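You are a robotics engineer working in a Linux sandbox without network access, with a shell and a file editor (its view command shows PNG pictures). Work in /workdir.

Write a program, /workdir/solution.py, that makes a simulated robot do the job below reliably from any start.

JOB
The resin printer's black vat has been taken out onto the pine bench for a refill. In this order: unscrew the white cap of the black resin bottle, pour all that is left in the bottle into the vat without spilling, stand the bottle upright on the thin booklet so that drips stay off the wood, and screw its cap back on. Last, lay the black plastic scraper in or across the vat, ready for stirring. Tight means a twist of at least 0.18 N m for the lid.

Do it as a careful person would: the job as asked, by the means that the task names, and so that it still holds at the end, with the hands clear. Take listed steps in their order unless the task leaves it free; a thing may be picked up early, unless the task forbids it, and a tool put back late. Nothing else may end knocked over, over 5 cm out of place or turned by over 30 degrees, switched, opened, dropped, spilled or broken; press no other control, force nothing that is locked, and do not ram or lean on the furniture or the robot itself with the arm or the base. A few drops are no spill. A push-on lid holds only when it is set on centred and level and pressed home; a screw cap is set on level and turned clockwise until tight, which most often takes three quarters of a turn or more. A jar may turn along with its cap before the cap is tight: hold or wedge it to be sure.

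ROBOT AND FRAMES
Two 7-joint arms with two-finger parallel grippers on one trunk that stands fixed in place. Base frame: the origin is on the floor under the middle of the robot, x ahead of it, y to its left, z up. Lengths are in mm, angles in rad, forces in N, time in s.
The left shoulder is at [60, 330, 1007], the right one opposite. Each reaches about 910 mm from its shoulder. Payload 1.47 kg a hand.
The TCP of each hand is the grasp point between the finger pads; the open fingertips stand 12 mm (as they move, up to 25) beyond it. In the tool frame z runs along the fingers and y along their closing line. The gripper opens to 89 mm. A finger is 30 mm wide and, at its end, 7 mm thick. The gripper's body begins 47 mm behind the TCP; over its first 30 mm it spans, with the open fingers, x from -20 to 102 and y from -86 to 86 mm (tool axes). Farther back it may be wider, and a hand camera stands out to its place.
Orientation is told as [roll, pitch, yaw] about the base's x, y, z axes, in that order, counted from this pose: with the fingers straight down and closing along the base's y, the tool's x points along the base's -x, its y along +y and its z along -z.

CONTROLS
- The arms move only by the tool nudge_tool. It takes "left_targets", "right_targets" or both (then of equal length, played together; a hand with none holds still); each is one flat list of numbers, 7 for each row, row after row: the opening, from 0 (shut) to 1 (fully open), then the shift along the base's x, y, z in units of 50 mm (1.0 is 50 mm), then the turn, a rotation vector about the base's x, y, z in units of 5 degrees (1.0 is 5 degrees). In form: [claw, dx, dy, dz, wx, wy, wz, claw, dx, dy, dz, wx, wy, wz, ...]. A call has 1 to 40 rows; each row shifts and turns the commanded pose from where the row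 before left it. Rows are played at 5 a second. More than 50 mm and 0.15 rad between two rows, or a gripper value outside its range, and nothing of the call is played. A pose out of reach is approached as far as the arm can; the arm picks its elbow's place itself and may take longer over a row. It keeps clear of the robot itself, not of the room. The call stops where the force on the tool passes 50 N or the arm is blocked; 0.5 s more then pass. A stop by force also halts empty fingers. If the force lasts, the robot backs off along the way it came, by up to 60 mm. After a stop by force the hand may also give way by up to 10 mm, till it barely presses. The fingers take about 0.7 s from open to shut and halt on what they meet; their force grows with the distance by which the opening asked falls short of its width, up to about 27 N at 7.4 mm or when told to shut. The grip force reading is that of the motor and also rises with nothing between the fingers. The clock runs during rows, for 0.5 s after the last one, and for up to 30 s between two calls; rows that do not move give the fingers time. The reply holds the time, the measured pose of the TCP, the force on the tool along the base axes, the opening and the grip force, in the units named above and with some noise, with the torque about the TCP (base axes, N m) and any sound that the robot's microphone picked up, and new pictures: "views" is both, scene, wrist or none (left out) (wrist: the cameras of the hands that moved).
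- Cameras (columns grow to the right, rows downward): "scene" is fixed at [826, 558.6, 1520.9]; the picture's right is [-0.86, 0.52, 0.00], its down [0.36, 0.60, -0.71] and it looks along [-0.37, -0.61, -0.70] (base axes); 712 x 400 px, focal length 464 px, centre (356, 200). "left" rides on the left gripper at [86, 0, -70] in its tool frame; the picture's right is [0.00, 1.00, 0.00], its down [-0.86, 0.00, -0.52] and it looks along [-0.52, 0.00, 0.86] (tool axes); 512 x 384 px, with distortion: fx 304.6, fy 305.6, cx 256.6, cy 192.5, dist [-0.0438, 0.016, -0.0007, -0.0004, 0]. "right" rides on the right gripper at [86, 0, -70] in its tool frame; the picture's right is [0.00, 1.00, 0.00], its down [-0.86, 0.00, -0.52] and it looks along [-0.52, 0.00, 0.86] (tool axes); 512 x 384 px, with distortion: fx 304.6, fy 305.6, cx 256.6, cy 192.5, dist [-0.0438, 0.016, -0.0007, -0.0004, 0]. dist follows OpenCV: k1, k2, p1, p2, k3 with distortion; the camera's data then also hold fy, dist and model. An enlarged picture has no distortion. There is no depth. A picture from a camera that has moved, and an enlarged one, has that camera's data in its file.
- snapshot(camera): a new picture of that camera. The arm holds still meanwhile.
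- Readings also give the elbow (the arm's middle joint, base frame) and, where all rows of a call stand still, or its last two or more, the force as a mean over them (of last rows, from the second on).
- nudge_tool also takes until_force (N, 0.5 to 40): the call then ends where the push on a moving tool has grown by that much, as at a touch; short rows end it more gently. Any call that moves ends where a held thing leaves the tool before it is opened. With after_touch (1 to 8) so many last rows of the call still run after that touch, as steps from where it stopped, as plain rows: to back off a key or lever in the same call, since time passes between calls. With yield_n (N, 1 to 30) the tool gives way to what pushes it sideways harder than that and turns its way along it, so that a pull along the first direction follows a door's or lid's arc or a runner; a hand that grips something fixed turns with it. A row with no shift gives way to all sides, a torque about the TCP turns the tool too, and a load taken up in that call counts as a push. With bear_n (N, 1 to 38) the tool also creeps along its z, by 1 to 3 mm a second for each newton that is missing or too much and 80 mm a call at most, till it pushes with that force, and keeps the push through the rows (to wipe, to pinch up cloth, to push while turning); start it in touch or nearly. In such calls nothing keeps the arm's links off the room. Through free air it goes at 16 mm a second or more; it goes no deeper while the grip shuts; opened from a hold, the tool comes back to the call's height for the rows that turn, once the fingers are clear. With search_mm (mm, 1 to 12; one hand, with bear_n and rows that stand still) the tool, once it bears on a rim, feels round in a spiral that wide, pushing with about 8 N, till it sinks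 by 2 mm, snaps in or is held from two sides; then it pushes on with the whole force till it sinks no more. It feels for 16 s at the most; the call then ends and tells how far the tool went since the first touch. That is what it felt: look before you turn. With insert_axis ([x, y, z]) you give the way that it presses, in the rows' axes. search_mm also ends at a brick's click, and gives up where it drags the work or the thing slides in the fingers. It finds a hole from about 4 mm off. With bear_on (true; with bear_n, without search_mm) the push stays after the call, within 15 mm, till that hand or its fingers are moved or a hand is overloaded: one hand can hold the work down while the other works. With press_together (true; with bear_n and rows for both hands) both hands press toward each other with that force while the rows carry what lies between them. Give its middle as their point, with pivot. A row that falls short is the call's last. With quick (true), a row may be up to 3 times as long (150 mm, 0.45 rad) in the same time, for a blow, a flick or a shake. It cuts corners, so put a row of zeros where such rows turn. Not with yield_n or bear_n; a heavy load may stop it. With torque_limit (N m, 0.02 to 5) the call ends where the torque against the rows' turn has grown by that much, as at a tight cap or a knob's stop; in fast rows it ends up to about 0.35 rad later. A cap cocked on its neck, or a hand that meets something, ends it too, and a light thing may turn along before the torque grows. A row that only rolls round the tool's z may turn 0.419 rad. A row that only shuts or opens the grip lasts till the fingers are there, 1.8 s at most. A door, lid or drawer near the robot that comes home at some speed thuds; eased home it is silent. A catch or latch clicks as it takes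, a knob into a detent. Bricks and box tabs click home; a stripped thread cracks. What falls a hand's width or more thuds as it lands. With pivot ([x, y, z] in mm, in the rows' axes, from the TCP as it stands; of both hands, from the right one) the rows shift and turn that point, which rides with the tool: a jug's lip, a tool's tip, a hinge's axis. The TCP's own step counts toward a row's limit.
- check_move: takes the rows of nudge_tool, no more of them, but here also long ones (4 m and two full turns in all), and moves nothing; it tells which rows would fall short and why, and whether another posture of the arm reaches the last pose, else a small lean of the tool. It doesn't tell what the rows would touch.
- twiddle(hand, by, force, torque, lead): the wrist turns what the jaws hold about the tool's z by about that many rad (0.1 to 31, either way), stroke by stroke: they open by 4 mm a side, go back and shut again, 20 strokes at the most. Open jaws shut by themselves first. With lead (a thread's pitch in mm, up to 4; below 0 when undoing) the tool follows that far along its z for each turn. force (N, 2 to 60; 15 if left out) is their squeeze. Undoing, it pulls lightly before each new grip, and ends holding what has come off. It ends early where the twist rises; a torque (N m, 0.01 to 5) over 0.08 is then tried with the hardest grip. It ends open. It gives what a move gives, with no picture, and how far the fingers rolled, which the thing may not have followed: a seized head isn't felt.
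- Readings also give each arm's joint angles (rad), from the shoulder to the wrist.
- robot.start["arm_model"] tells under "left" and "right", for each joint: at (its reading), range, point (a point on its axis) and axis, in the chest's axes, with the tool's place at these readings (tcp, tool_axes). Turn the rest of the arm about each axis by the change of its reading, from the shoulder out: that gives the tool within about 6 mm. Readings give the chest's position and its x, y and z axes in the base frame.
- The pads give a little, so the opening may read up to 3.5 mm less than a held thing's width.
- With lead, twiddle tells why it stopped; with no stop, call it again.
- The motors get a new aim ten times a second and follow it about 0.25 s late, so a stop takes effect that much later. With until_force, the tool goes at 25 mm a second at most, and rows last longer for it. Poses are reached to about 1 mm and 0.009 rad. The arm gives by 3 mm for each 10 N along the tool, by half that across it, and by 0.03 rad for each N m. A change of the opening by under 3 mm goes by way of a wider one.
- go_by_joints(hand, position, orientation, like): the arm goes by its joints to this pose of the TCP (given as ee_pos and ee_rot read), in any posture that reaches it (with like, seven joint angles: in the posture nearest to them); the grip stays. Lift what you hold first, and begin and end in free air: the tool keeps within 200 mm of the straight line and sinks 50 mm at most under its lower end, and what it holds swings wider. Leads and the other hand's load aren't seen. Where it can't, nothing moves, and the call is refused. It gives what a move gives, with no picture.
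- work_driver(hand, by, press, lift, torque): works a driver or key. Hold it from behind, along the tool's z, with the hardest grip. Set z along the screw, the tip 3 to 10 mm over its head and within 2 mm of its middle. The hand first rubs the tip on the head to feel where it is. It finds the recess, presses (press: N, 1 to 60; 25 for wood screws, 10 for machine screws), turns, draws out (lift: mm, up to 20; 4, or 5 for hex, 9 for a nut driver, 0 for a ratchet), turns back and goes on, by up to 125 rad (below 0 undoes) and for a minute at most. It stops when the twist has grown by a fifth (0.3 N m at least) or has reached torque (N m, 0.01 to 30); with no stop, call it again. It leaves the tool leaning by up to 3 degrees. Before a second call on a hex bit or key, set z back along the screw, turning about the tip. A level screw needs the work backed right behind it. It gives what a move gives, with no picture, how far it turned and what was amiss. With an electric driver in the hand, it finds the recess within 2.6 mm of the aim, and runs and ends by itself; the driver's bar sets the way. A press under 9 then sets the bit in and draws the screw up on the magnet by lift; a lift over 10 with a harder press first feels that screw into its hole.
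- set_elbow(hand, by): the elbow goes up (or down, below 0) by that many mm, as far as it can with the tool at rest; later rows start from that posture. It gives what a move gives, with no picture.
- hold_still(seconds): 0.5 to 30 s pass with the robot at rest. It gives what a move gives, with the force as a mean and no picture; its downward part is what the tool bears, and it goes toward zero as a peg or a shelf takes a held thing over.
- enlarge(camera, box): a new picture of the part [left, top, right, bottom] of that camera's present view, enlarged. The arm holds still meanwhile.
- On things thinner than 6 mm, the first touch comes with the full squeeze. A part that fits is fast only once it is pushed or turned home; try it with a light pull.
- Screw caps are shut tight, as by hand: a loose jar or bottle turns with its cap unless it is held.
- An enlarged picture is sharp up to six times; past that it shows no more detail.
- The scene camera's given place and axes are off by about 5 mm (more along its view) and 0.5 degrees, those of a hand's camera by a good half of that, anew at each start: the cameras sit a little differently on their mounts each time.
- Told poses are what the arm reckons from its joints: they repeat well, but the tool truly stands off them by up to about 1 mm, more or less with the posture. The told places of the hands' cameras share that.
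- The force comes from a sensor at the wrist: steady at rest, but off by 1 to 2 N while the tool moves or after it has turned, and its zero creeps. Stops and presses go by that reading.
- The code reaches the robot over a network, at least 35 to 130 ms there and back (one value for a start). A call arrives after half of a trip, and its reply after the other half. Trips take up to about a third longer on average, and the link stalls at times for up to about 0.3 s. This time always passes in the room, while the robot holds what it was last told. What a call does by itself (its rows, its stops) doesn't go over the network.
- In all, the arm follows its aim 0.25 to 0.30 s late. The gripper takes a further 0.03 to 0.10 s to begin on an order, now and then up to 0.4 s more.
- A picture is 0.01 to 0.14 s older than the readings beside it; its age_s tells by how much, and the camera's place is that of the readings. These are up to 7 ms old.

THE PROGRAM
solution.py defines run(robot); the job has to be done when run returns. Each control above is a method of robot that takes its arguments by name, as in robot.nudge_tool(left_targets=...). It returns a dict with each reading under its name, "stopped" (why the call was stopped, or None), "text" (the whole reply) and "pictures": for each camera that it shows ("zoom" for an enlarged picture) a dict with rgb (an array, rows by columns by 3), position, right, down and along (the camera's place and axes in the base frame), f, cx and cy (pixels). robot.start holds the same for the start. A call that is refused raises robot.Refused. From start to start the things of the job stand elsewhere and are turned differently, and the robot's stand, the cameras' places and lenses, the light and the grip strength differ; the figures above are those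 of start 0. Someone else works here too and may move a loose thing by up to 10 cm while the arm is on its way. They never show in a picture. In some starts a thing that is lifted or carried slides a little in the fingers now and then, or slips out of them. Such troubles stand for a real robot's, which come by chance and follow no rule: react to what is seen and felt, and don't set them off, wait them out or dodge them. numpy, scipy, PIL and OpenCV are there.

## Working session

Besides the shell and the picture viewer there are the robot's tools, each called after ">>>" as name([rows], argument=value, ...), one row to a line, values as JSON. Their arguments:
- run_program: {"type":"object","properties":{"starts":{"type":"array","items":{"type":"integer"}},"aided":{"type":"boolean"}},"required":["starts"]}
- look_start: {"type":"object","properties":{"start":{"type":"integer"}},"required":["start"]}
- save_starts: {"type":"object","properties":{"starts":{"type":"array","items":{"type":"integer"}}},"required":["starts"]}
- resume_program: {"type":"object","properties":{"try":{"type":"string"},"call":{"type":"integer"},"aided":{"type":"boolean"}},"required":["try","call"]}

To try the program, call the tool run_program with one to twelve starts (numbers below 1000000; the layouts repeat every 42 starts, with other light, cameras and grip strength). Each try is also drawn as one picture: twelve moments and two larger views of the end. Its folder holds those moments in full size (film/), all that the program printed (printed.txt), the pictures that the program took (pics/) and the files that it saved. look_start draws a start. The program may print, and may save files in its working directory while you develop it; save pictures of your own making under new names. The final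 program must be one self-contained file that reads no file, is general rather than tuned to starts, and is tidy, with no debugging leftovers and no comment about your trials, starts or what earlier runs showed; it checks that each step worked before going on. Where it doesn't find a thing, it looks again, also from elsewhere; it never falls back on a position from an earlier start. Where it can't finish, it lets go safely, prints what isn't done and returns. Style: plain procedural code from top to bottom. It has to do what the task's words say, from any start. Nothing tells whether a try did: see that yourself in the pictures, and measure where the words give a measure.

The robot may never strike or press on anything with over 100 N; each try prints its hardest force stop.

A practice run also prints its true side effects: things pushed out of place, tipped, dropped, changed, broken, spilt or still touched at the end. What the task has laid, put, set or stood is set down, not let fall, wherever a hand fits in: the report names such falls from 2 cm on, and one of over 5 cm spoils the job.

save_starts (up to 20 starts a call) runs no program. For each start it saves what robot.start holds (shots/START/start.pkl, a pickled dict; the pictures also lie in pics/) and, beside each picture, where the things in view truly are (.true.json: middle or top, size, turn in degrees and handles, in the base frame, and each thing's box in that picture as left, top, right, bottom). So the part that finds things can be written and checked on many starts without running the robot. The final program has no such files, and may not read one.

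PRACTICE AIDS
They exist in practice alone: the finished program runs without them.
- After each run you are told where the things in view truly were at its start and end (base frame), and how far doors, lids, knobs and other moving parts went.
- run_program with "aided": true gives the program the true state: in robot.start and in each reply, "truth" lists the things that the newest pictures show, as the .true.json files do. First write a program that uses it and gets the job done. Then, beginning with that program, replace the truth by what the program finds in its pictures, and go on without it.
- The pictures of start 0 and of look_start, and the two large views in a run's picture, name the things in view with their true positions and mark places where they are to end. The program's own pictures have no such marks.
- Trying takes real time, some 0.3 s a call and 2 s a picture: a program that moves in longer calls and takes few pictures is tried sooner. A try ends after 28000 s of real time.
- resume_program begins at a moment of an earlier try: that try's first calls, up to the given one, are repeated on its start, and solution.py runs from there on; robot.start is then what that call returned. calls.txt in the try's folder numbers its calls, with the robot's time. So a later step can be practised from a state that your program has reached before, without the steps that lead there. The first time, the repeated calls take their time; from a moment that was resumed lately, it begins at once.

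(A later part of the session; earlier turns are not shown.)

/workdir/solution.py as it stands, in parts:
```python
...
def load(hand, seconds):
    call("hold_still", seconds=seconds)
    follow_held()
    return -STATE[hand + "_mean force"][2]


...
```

>>> run_program(starts=[132,120,73,74,76,77,79,80,82,83,85,86], aided=false)

```text
start 132: the program ran to its end; ended at 506 s after 302 calls; force stops 0; side effects: none; picture: runs/044_start132/film.png
truly, at the start (base frame, mm): resin bottle middle [611.0, 252.0, 859.0], turned 156.0 degrees; resin vat middle [620.0, 50.0, 795.0], turned 90.0 degrees; booklet middle [645.0, -147.0, 782.0], turned -159.0 degrees; plastic scraper middle [860.0, -19.0, 786.0], turned 40.0 degrees; lid middle [611.0, 252.0, 933.0], turned 156.0 degrees
truly, at the end (base frame, mm): resin bottle middle [636.0, -147.0, 863.0], turned 96.0 degrees; resin vat middle [620.0, 50.0, 795.0], turned 90.0 degrees; booklet middle [642.0, -147.0, 782.0], turned -160.0 degrees; plastic scraper middle [620.0, 46.0, 793.0], turned 91.0 degrees; lid middle [636.0, -147.0, 938.0], turned 99.0 degrees; plywood card middle [737.0, 372.0, 806.0], turned 1.0 degrees; plywood card middle [740.0, 373.0, 802.0], turned 1.0 degrees; plywood card middle [740.0, 373.0, 798.0], turned -1.0 degrees; wash and cure station door middle [951.0, 52.0, 1127.0], turned to 0.0 degrees (shut 0.0, open 110.0); plywood card middle [740.0, 374.0, 794.0], turned 0.0 degrees; plywood card middle [737.0, 372.0, 790.0], turned -1.0 degrees; plywood card middle [738.0, 371.0, 786.0], turned 0.0 degrees; plywood card middle [740.0, 372.0, 782.0], turned 1.0 degrees
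truly, parts that move: wash and cure station door turns from 0 (shut) to 110 (open) degrees: 0 at the start, 0 to 0 on the way, 0 at the end; wash and cure station start button slides from 0 (shut) to 3 (open) mm: -0 at the start, -0 to -0 on the way, -0 at the end; wash and cure station power switch turns from -7 (shut) to 7 (open) degrees: -7 at the start, -7 to -7 on the way, -7 at the end; wash and cure station mode dial turns from 0 (shut) to 70 (open) degrees: -0 at the start, -0 to -0 on the way, -0 at the end; resin printer print button slides from 0 (shut) to 3 (open) mm: -0 at the start, -0 to -0 on the way, -0 at the end; tile case front clasp turns from 0 (shut) to 60 (open) degrees: -0 at the start, -0 to -0 on the way, -0 at the end
scraper into vat: the scraper slipped in the left hand

start 120: the program ran to its end; ended at 501 s after 290 calls; force stops 0; side effects: none; picture: runs/044_start120/film.png
truly, at the start (base frame, mm): resin bottle middle [702.0, 148.0, 859.0], turned -179.0 degrees; resin vat middle [578.0, -44.0, 795.0], turned -105.0 degrees; booklet middle [630.0, -259.0, 782.0], turned 49.0 degrees; plastic scraper middle [841.0, -206.0, 786.0], turned 5.0 degrees; lid middle [702.0, 148.0, 933.0], turned -180.0 degrees
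truly, at the end (base frame, mm): resin bottle middle [614.0, -258.0, 863.0], turned 87.0 degrees; resin vat middle [578.0, -44.0, 795.0], turned -105.0 degrees; booklet middle [627.0, -260.0, 782.0], turned 48.0 degrees; plastic scraper middle [579.0, -46.0, 793.0], turned 73.0 degrees; lid middle [614.0, -258.0, 938.0], turned 99.0 degrees; tile case front clasp middle [756.0, 443.0, 966.0], turned to -0.0 degrees (shut 0.0, open 60.0); wooden tile middle [712.0, 493.0, 938.0], turned -8.0 degrees; plywood card middle [687.0, 322.0, 806.0], turned 1.0 degrees; plywood card middle [690.0, 323.0, 802.0], turned 1.0 degrees; wooden tile middle [762.0, 486.0, 938.0], turned -8.0 degrees; clear tile case lid middle [765.0, 510.0, 973.0], turned -8.0 degrees; plywood card middle [690.0, 323.0, 798.0], turned -1.0 degrees; plywood card middle [690.0, 324.0, 794.0], turned 0.0 degrees; plywood card middle [687.0, 322.0, 790.0], turned -1.0 degrees; plywood card middle [688.0, 321.0, 786.0], turned 0.0 degrees; plywood card middle [690.0, 322.0, 782.0], turned 1.0 degrees
truly, parts that move: wash and cure station door turns from 0 (shut) to 110 (open) degrees: 0 at the start, 0 to 0 on the way, 0 at the end; wash and cure station mode dial turns from 0 (shut) to 70 (open) degrees: -0 at the start, -0 to -0 on the way, -0 at the end; tile case front clasp turns from 0 (shut) to 60 (open) degrees: -0 at the start, -0 to -0 on the way, -0 at the end; wash and cure station power switch turns from -7 (shut) to 7 (open) degrees: -7 at the start, -7 to -7 on the way, -7 at the end; wash and cure station start button slides from 0 (shut) to 3 (open) mm: -0 at the start, -0 to -0 on the way, -0 at the end; resin printer print button slides from 0 (shut) to 3 (open) mm: -0 at the start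, -0 to -0 on the way, -0 at the end

start 73: the program ran to its end; ended at 463 s after 275 calls; force stops 0; side effects: none; picture: runs/044_start73/film.png
truly, at the start (base frame, mm): resin bottle middle [743.0, 202.0, 859.0], turned -26.0 degrees; resin vat middle [640.0, 11.0, 795.0], turned 68.0 degrees; booklet middle [670.0, -190.0, 782.0], turned 0.0 degrees; plastic scraper middle [852.0, -118.0, 786.0], turned 132.0 degrees
truly, at the end (base frame, mm): resin bottle middle [661.0, -187.0, 863.0], turned -77.0 degrees; resin vat middle [640.0, 11.0, 795.0], turned 68.0 degrees; booklet middle [667.0, -189.0, 782.0], turned -1.0 degrees; plastic scraper middle [638.0, 12.0, 793.0], turned 68.0 degrees; lid middle [661.0, -187.0, 938.0], turned -66.0 degrees; plywood card middle [737.0, 372.0, 806.0], turned 1.0 degrees; plywood card middle [740.0, 373.0, 802.0], turned 1.0 degrees; plywood card middle [740.0, 373.0, 798.0], turned -1.0 degrees; wash and cure station door middle [951.0, 52.0, 1127.0], turned to 0.0 degrees (shut 0.0, open 110.0); plywood card middle [740.0, 374.0, 794.0], turned 0.0 degrees; plywood card middle [737.0, 372.0, 790.0], turned -1.0 degrees; plywood card middle [738.0, 371.0, 786.0], turned 0.0 degrees; plywood card middle [740.0, 372.0, 782.0], turned 1.0 degrees
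truly, parts that move: wash and cure station door turns from 0 (shut) to 110 (open) degrees: 0 at the start, 0 to 0 on the way, 0 at the end; wash and cure station mode dial turns from 0 (shut) to 70 (open) degrees: -0 at the start, -0 to -0 on the way, -0 at the end; wash and cure station start button slides from 0 (shut) to 3 (open) mm: -0 at the start, -0 to -0 on the way, -0 at the end; resin printer print button slides from 0 (shut) to 3 (open) mm: -0 at the start, -0 to -0 on the way, -0 at the end; wash and cure station power switch turns from -7 (shut) to 7 (open) degrees: -7 at the start, -7 to -7 on the way, -7 at the end; tile case front clasp turns from 0 (shut) to 60 (open) degrees: -0 at the start, -0 to -0 on the way, -0 at the end

start 74: the program ran to its end; ended at 481 s after 260 calls; force stops 0; side effects: none; picture: runs/044_start74/film.png
truly, at the start (base frame, mm): resin bottle middle [652.0, 245.0, 859.0], turned 172.0 degrees; resin vat middle [670.0, 50.0, 795.0], turned 90.0 degrees; booklet middle [900.0, -211.0, 782.0], turned -71.0 degrees; plastic scraper middle [826.0, -55.0, 786.0], turned 0.0 degrees
truly, at the end (base frame, mm): resin bottle middle [897.0, -217.0, 863.0], turned 128.0 degrees; resin vat middle [670.0, 50.0, 795.0], turned 90.0 degrees; booklet middle [898.0, -211.0, 782.0], turned -72.0 degrees; plastic scraper middle [668.0, 52.0, 793.0], turned 90.0 degrees; lid middle [897.0, -217.0, 938.0], turned 135.0 degrees; tile case front clasp middle [856.0, 493.0, 966.0], turned to -0.0 degrees (shut 0.0, open 60.0); plywood card middle [787.0, 372.0, 806.0], turned 1.0 degrees; plywood card middle [790.0, 373.0, 802.0], turned 1.0 degrees
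truly, parts that move: tile case front clasp turns from 0 (shut) to 60 (open) degrees: -0 at the start, -0 to -0 on the way, -0 at the end; wash and cure station door turns from 0 (shut) to 110 (open) degrees: 0 at the start, 0 to 0 on the way, 0 at the end; wash and cure station mode dial turns from 0 (shut) to 70 (open) degrees: -0 at the start, -0 to -0 on the way, -0 at the end; wash and cure station start button slides from 0 (shut) to 3 (open) mm: -0 at the start, -0 to -0 on the way, -0 at the end; wash and cure station power switch turns from -7 (shut) to 7 (open) degrees: -7 at the start, -7 to -7 on the way, -7 at the end

start 76: the program ran to its end; ended at 534 s after 316 calls; force stops 0; side effects: none; picture: runs/044_start76/film.png
truly, at the start (base frame, mm): resin bottle middle [718.0, 262.0, 859.0], turned 103.0 degrees; resin vat middle [620.0, 100.0, 795.0], turned 90.0 degrees; booklet middle [663.0, -88.0, 782.0], turned 169.0 degrees; plastic scraper middle [823.0, -34.0, 786.0], turned 6.0 degrees
truly, at the end (base frame, mm): resin bottle middle [660.0, -86.0, 863.0], turned 71.0 degrees; resin vat middle [620.0, 100.0, 795.0], turned 90.0 degrees; booklet middle [660.0, -88.0, 782.0], turned 168.0 degrees; plastic scraper middle [619.0, 101.0, 793.0], turned 89.0 degrees; lid middle [660.0, -86.0, 938.0], turned 73.0 degrees; wash and cure station door middle [951.0, 102.0, 1127.0], turned to 0.0 degrees (shut 0.0, open 110.0); plywood card middle [737.0, 422.0, 806.0], turned 1.0 degrees; tile case front clasp middle [806.0, 543.0, 966.0], turned to -0.0 degrees (shut 0.0, open 60.0); plywood card middle [740.0, 423.0, 802.0], turned 1.0 degrees; plywood card middle [740.0, 423.0, 798.0], turned -1.0 degrees
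truly, parts that move: wash and cure station door turns from 0 (shut) to 110 (open) degrees: 0 at the start, 0 to 0 on the way, 0 at the end; tile case front clasp turns from 0 (shut) to 60 (open) degrees: -0 at the start, -0 to -0 on the way, -0 at the end; wash and cure station power switch turns from -7 (shut) to 7 (open) degrees: -7 at the start, -7 to -7 on the way, -7 at the end; wash and cure station start button slides from 0 (shut) to 3 (open) mm: -0 at the start, -0 to -0 on the way, -0 at the end; wash and cure station mode dial turns from 0 (shut) to 70 (open) degrees: -0 at the start, -0 to -0 on the way, -0 at the end; resin printer print button slides from 0 (shut) to 3 (open) mm: -0 at the start, -0 to -0 on the way, -0 at the end

start 77: the program ran to its end; ended at 495 s after 288 calls; force stops 0; side effects: none; picture: runs/044_start77/film.png
truly, at the start (base frame, mm): resin bottle middle [810.0, 266.0, 859.0], turned -142.0 degrees; resin vat middle [620.0, 100.0, 795.0], turned 90.0 degrees; booklet middle [883.0, -118.0, 782.0], turned -90.0 degrees; plastic scraper middle [813.0, 41.0, 786.0], turned 162.0 degrees
truly, at the end (base frame, mm): resin bottle middle [880.0, -127.0, 863.0], turned 166.0 degrees; resin vat middle [620.0, 100.0, 795.0], turned 90.0 degrees; booklet middle [881.0, -119.0, 782.0], turned -91.0 degrees; plastic scraper middle [619.0, 99.0, 793.0], turned 90.0 degrees; lid middle [880.0, -127.0, 938.0], turned 167.0 degrees; wash and cure station door middle [951.0, 102.0, 1127.0], turned to 0.0 degrees (shut 0.0, open 110.0); plywood card middle [737.0, 422.0, 806.0], turned 1.0 degrees; plywood card middle [740.0, 423.0, 802.0], turned 1.0 degrees; plywood card middle [740.0, 423.0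, 798.0], turned -1.0 degrees
truly, parts that move: wash and cure station door turns from 0 (shut) to 110 (open) degrees: 0 at the start, 0 to 0 on the way, 0 at the end; tile case front clasp turns from 0 (shut) to 60 (open) degrees: -0 at the start, -0 to -0 on the way, -0 at the end; wash and cure station mode dial turns from 0 (shut) to 70 (open) degrees: -0 at the start, -0 to -0 on the way, -0 at the end; resin printer print button slides from 0 (shut) to 3 (open) mm: -0 at the start, -0 to -0 on the way, -0 at the end; wash and cure station start button slides from 0 (shut) to 3 (open) mm: -0 at the start, -0 to -0 on the way, -0 at the end; wash and cure station power switch turns from -7 (shut) to 7 (open) degrees: -7 at the start, -7 to -7 on the way, -7 at the end

start 79: the program ran to its end; ended at 492 s after 271 calls; force stops 0; side effects: none; picture: runs/044_start79/film.png
truly, at the start (base frame, mm): resin bottle middle [774.0, 199.0, 859.0], turned 113.0 degrees; resin vat middle [670.0, 0.0, 795.0], turned 90.0 degrees; booklet middle [875.0, -248.0, 782.0], turned -93.0 degrees; plastic scraper middle [865.0, -59.0, 786.0], turned 43.0 degrees; lid middle [774.0, 199.0, 933.0], turned 113.0 degrees
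truly, at the end (base frame, mm): resin bottle middle [876.0, -249.0, 863.0], turned 66.0 degrees; resin vat middle [670.0, 0.0, 795.0], turned 90.0 degrees; booklet middle [873.0, -248.0, 782.0], turned -94.0 degrees; plastic scraper middle [670.0, 6.0, 793.0], turned 90.0 degrees; lid middle [876.0, -249.0, 938.0], turned 75.0 degrees; tile case front clasp middle [856.0, 443.0, 966.0], turned to -0.0 degrees (shut 0.0, open 60.0); wooden tile middle [812.0, 493.0, 938.0], turned -8.0 degrees; plywood card middle [787.0, 322.0, 806.0], turned 1.0 degrees; plywood card middle [790.0, 323.0, 802.0], turned 1.0 degrees; plywood card middle [790.0, 323.0, 798.0], turned -1.0 degrees; plywood card middle [790.0, 324.0, 794.0], turned 0.0 degrees; plywood card middle [787.0, 322.0, 790.0], turned -1.0 degrees; plywood card middle [788.0, 321.0, 786.0], turned 0.0 degrees
truly, parts that move: tile case front clasp turns from 0 (shut) to 60 (open) degrees: -0 at the start, -0 to -0 on the way, -0 at the end; wash and cure station door turns from 0 (shut) to 110 (open) degrees: 0 at the start, 0 to 0 on the way, 0 at the end; wash and cure station mode dial turns from 0 (shut) to 70 (open) degrees: -0 at the start, -0 to -0 on the way, -0 at the end; wash and cure station start button slides from 0 (shut) to 3 (open) mm: -0 at the start, -0 to -0 on the way, -0 at the end; wash and cure station power switch turns from -7 (shut) to 7 (open) degrees: -7 at the start, -7 to -7 on the way, -7 at the end

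start 80: the program ran to its end; ended at 497 s after 278 calls; force stops 0; side effects: none; picture: runs/044_start80/film.png
truly, at the start (base frame, mm): resin bottle middle [749.0, 105.0, 859.0], turned -82.0 degrees; resin vat middle [620.0, 50.0, 795.0], turned 90.0 degrees; booklet middle [639.0, -152.0, 782.0], turned 99.0 degrees; plastic scraper middle [824.0, -164.0, 786.0], turned 26.0 degrees; lid middle [749.0, 105.0, 933.0], turned -82.0 degrees
truly, at the end (base frame, mm): resin bottle middle [628.0, -151.0, 863.0], turned -154.0 degrees; resin vat middle [620.0, 50.0, 795.0], turned 90.0 degrees; booklet middle [635.0, -152.0, 782.0], turned 97.0 degrees; plastic scraper middle [619.0, 52.0, 793.0], turned 90.0 degrees; lid middle [628.0, -151.0, 938.0], turned -142.0 degrees; tile case front clasp middle [806.0, 493.0, 966.0], turned to -0.0 degrees (shut 0.0, open 60.0); plywood card middle [737.0, 372.0, 806.0], turned 1.0 degrees; plywood card middle [740.0, 373.0, 802.0], turned 1.0 degrees; plywood card middle [740.0, 373.0, 798.0], turned -1.0 degrees; wash and cure station door middle [951.0, 52.0, 1127.0], turned to 0.0 degrees (shut 0.0, open 110.0); plywood card middle [740.0, 374.0, 794.0], turned 0.0 degrees; wooden tile middle [762.0, 543.0, 938.0], turned -8.0 degrees; plywood card middle [737.0, 372.0, 790.0], turned -1.0 degrees; plywood card middle [738.0, 371.0, 786.0], turned 0.0 degrees; plywood card middle [740.0, 372.0, 782.0], turned 1.0 degrees
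truly, parts that move: tile case front clasp turns from 0 (shut) to 60 (open) degrees: -0 at the start, -0 to -0 on the way, -0 at the end; wash and cure station door turns from 0 (shut) to 110 (open) degrees: 0 at the start, 0 to 0 on the way, 0 at the end; wash and cure station start button slides from 0 (shut) to 3 (open) mm: -0 at the start, -0 to -0 on the way, -0 at the end; wash and cure station power switch turns from -7 (shut) to 7 (open) degrees: -7 at the start, -7 to -7 on the way, -7 at the end; wash and cure station mode dial turns from 0 (shut) to 70 (open) degrees: -0 at the start, -0 to -0 on the way, -0 at the end; resin printer print button slides from 0 (shut) to 3 (open) mm: -0 at the start, -0 to -0 on the way, -0 at the end

start 82: the program ran to its end; ended at 536 s after 302 calls; force stops 0; side effects: none; picture: runs/044_start82/film.png
truly, at the start (base frame, mm): resin bottle middle [754.0, 208.0, 859.0], turned -15.0 degrees; resin vat middle [642.0, 55.0, 795.0], turned -164.0 degrees; booklet middle [685.0, -211.0, 782.0], turned -107.0 degrees; plastic scraper middle [890.0, -202.0, 786.0], turned -92.0 degrees
truly, at the end (base frame, mm): resin bottle middle [684.0, -208.0, 863.0], turned -70.0 degrees; resin vat middle [642.0, 55.0, 795.0], turned -164.0 degrees; booklet middle [682.0, -210.0, 782.0], turned -109.0 degrees; plastic scraper middle [640.0, 51.0, 793.0], turned -164.0 degrees; lid middle [684.0, -208.0, 938.0], turned -61.0 degrees; tile case front clasp middle [806.0, 493.0, 966.0], turned to -0.0 degrees (shut 0.0, open 60.0); plywood card middle [737.0, 372.0, 806.0], turned 1.0 degrees; plywood card middle [740.0, 373.0, 802.0], turned 1.0 degrees; plywood card middle [740.0, 373.0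, 798.0], turned -1.0 degrees; wash and cure station door middle [951.0, 52.0, 1127.0], turned to 0.0 degrees (shut 0.0, open 110.0); plywood card middle [740.0, 374.0, 794.0], turned 0.0 degrees; wooden tile middle [762.0, 543.0, 938.0], turned -8.0 degrees; plywood card middle [737.0, 372.0, 790.0], turned -1.0 degrees; plywood card middle [738.0, 371.0, 786.0], turned 0.0 degrees; plywood card middle [740.0, 372.0, 782.0], turned 1.0 degrees
truly, parts that move: tile case front clasp turns from 0 (shut) to 60 (open) degrees: -0 at the start, -0 to -0 on the way, -0 at the end; wash and cure station door turns from 0 (shut) to 110 (open) degrees: 0 at the start, 0 to 0 on the way, 0 at the end; wash and cure station power switch turns from -7 (shut) to 7 (open) degrees: -7 at the start, -7 to -7 on the way, -7 at the end; wash and cure station start button slides from 0 (shut) to 3 (open) mm: -0 at the start, -0 to -0 on the way, -0 at the end; wash and cure station mode dial turns from 0 (shut) to 70 (open) degrees: -0 at the start, -0 to -0 on the way, -0 at the end; resin printer print button slides from 0 (shut) to 3 (open) mm: -0 at the start, -0 to -0 on the way, -0 at the end

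start 83: the program ran to its end; ended at 462 s after 249 calls; force stops 0; side effects: none; picture: runs/044_start83/film.png
truly, at the start (base frame, mm): resin bottle middle [628.0, 250.0, 859.0], turned 90.0 degrees; resin vat middle [654.0, 96.0, 795.0], turned 5.0 degrees; booklet middle [742.0, -207.0, 782.0], turned 36.0 degrees; plastic scraper middle [776.0, -55.0, 786.0], turned 0.0 degrees
truly, at the end (base frame, mm): resin bottle middle [745.0, -208.0, 863.0], turned 47.0 degrees; resin vat middle [654.0, 96.0, 795.0], turned 5.0 degrees; booklet middle [740.0, -206.0, 782.0], turned 35.0 degrees; plastic scraper middle [655.0, 94.0, 793.0], turned 3.0 degrees; lid middle [745.0, -208.0, 938.0], turned 51.0 degrees; tile case front clasp middle [806.0, 493.0, 966.0], turned to -0.0 degrees (shut 0.0, open 60.0); plywood card middle [737.0, 372.0, 806.0], turned 1.0 degrees; plywood card middle [740.0, 373.0, 802.0], turned 1.0 degrees; plywood card middle [740.0, 373.0, 798.0], turned -1.0 degrees; wash and cure station door middle [951.0, 52.0, 1127.0], turned to 0.0 degrees (shut 0.0, open 110.0); plywood card middle [740.0, 374.0, 794.0], turned 0.0 degrees; wooden tile middle [762.0, 543.0, 938.0], turned -8.0 degrees; plywood card middle [737.0, 372.0, 790.0], turned -1.0 degrees; plywood card middle [738.0, 371.0, 786.0], turned 0.0 degrees; plywood card middle [740.0, 372.0, 782.0], turned 1.0 degrees
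truly, parts that move: tile case front clasp turns from 0 (shut) to 60 (open) degrees: -0 at the start, -0 to -0 on the way, -0 at the end; wash and cure station door turns from 0 (shut) to 110 (open) degrees: 0 at the start, 0 to 0 on the way, 0 at the end; wash and cure station mode dial turns from 0 (shut) to 70 (open) degrees: -0 at the start, -0 to -0 on the way, -0 at the end; wash and cure station start button slides from 0 (shut) to 3 (open) mm: -0 at the start, -0 to -0 on the way, -0 at the end; wash and cure station power switch turns from -7 (shut) to 7 (open) degrees: -7 at the start, -7 to -7 on the way, -7 at the end; resin printer print button slides from 0 (shut) to 3 (open) mm: -0 at the start, -0 to -0 on the way, -0 at the end

start 85: the program ran to its end; ended at 544 s after 286 calls; force stops 0; side effects: none; picture: runs/044_start85/film.png
truly, at the start (base frame, mm): resin bottle middle [798.0, 116.0, 859.0], turned 3.0 degrees; resin vat middle [620.0, 100.0, 795.0], turned 90.0 degrees; booklet middle [752.0, -156.0, 782.0], turned -135.0 degrees; plastic scraper middle [776.0, -5.0, 786.0], turned 0.0 degrees
truly, at the end (base frame, mm): resin bottle middle [747.0, -154.0, 863.0], turned -32.0 degrees; resin vat middle [620.0, 100.0, 795.0], turned 90.0 degrees; booklet middle [750.0, -155.0, 782.0], turned -135.0 degrees; plastic scraper middle [619.0, 101.0, 793.0], turned 90.0 degrees; lid middle [747.0, -154.0, 938.0], turned -30.0 degrees; wash and cure station door middle [951.0, 102.0, 1127.0], turned to 0.0 degrees (shut 0.0, open 110.0); plywood card middle [737.0, 422.0, 806.0], turned 1.0 degrees; tile case front clasp middle [806.0, 543.0, 966.0], turned to -0.0 degrees (shut 0.0, open 60.0);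 plywood card middle [740.0, 423.0, 802.0], turned 1.0 degrees; plywood card middle [740.0, 423.0, 798.0], turned -1.0 degrees
truly, parts that move: wash and cure station door turns from 0 (shut) to 110 (open) degrees: 0 at the start, 0 to 0 on the way, 0 at the end; tile case front clasp turns from 0 (shut) to 60 (open) degrees: -0 at the start, -0 to -0 on the way, -0 at the end; wash and cure station start button slides from 0 (shut) to 3 (open) mm: -0 at the start, -0 to -0 on the way, -0 at the end; wash and cure station power switch turns from -7 (shut) to 7 (open) degrees: -7 at the start, -7 to -7 on the way, -7 at the end; wash and cure station mode dial turns from 0 (shut) to 70 (open) degrees: -0 at the start, -0 to -0 on the way, -0 at the end

start 86: the program ran to its end; ended at 481 s after 269 calls; force stops 0; side effects: none; picture: runs/044_start86/film.png
truly, at the start (base frame, mm): resin bottle middle [706.0, 185.0, 859.0], turned 13.0 degrees; resin vat middle [570.0, 50.0, 795.0], turned 90.0 degrees; booklet middle [736.0, -193.0, 782.0], turned -168.0 degrees; plastic scraper middle [792.0, -14.0, 786.0], turned -175.0 degrees; lid middle [706.0, 185.0, 933.0], turned 13.0 degrees; plywood card middle [687.0, 372.0, 806.0], turned 1.0 degrees; plywood card middle [690.0, 373.0, 802.0], turned 1.0 degrees; plywood card middle [690.0, 373.0, 798.0], turned -1.0 degrees; plywood card middle [687.0, 372.0, 790.0], turned -1.0 degrees; plywood card middle [690.0, 374.0, 794.0], turned 0.0 degrees; plywood card middle [688.0, 371.0, 786.0], turned 0.0 degrees; plywood card middle [690.0, 372.0, 782.0], turned 1.0 degrees
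truly, at the end (base frame, mm): resin bottle middle [729.0, -195.0, 863.0], turned -32.0 degrees; resin vat middle [570.0, 50.0, 795.0], turned 90.0 degrees; booklet middle [733.0, -193.0, 782.0], turned -169.0 degrees; plastic scraper middle [568.0, 52.0, 793.0], turned -89.0 degrees; lid middle [729.0, -195.0, 938.0], turned -27.0 degrees; wash and cure station door middle [901.0, 52.0, 1127.0], turned to 0.0 degrees (shut 0.0, open 110.0); plywood card middle [687.0, 372.0, 806.0], turned 1.0 degrees; plywood card middle [690.0, 373.0, 802.0], turned 1.0 degrees; plywood card middle [690.0, 373.0, 798.0], turned -1.0 degrees; plywood card middle [687.0, 372.0, 790.0], turned -1.0 degrees; plywood card middle [688.0, 371.0, 786.0], turned 0.0 degrees
truly, parts that move: wash and cure station door turns from 0 (shut) to 110 (open) degrees: 0 at the start, 0 to 0 on the way, 0 at the end; wash and cure station mode dial turns from 0 (shut) to 70 (open) degrees: -0 at the start, -0 to -0 on the way, -0 at the end; wash and cure station start button slides from 0 (shut) to 3 (open) mm: -0 at the start, -0 to -0 on the way, -0 at the end; wash and cure station power switch turns from -7 (shut) to 7 (open) degrees: -7 at the start, -7 to -7 on the way, -7 at the end; resin printer print button slides from 0 (shut) to 3 (open) mm: -0 at the start, -0 to -0 on the way, -0 at the end; tile case front clasp turns from 0 (shut) to 60 (open) degrees: -0 at the start, -0 to -0 on the way, -0 at the end
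```

View /workdir/runs/044_start132/film.png

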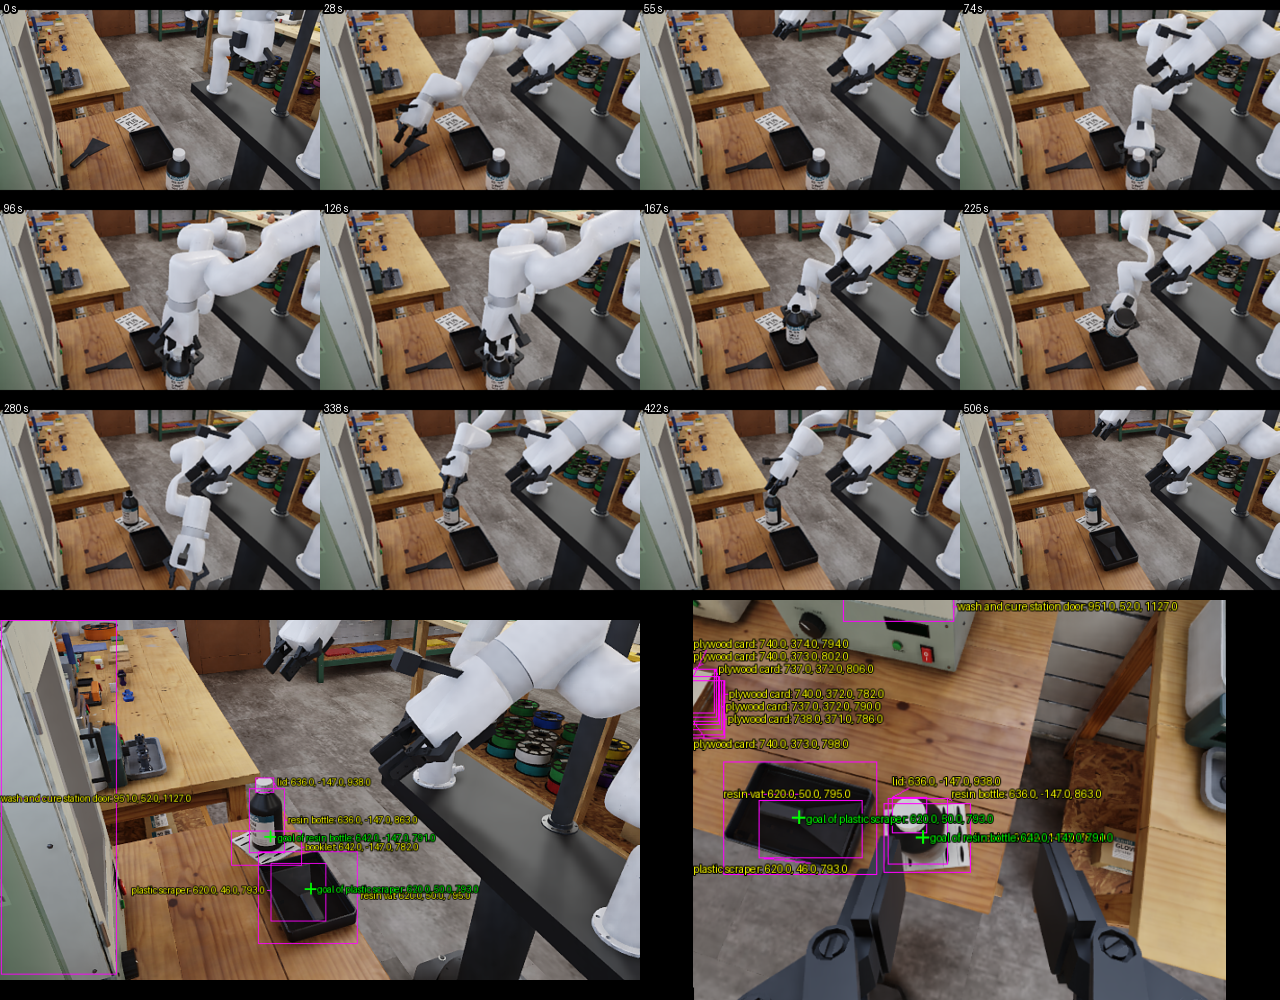

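```bash
cd /workdir; cmp solution.py dev/solution_v6.py && cmp solution.py runs/044_start86/solution.py && echo same; python3 - <<'E'
import glob,json,numpy as np
from PIL import Image,ImageDraw
vats={132:(620,50),120:(578,-44),73:(640,11),74:(670,50),76:(620,100),77:(620,100),79:(670,0),80:(620,50),82:(642,55),83:(654,96),85:(620,100),86:(570,50)}
W=Image.new('RGB',(1200,900))
for i,(s,v) in enumerate(vats.items()):
    best=None
    for f in sorted(glob.glob(f'runs/044_start{s}/pics/*_[lr]*.json'),key=lambda f:int(f.split('/')[-1].split('_')[0]))[-9:]:
        c=json.load(open(f)); d=np.array([*v,790])-c['position']; z=d@c['along']
        u=np.array([d@c['right'],d@c['down']])/z*305+[256,192]
        if 60<u[0]<450 and 40<u[1]<340 and (best is None or z<best[0]): best=(z,f)
    im=Image.open(best[1][:-4]+'png').convert('RGB').resize((400,300)).point(lambda p:255*(p/255)**.6)
    ImageDraw.Draw(im).text((4,4),str(s),fill='red'); W.paste(im.resize((300,300)),((i%4)*300,(i//4)*300))
W.save('/tmp/vats044.png')
E
```

```text
same
```

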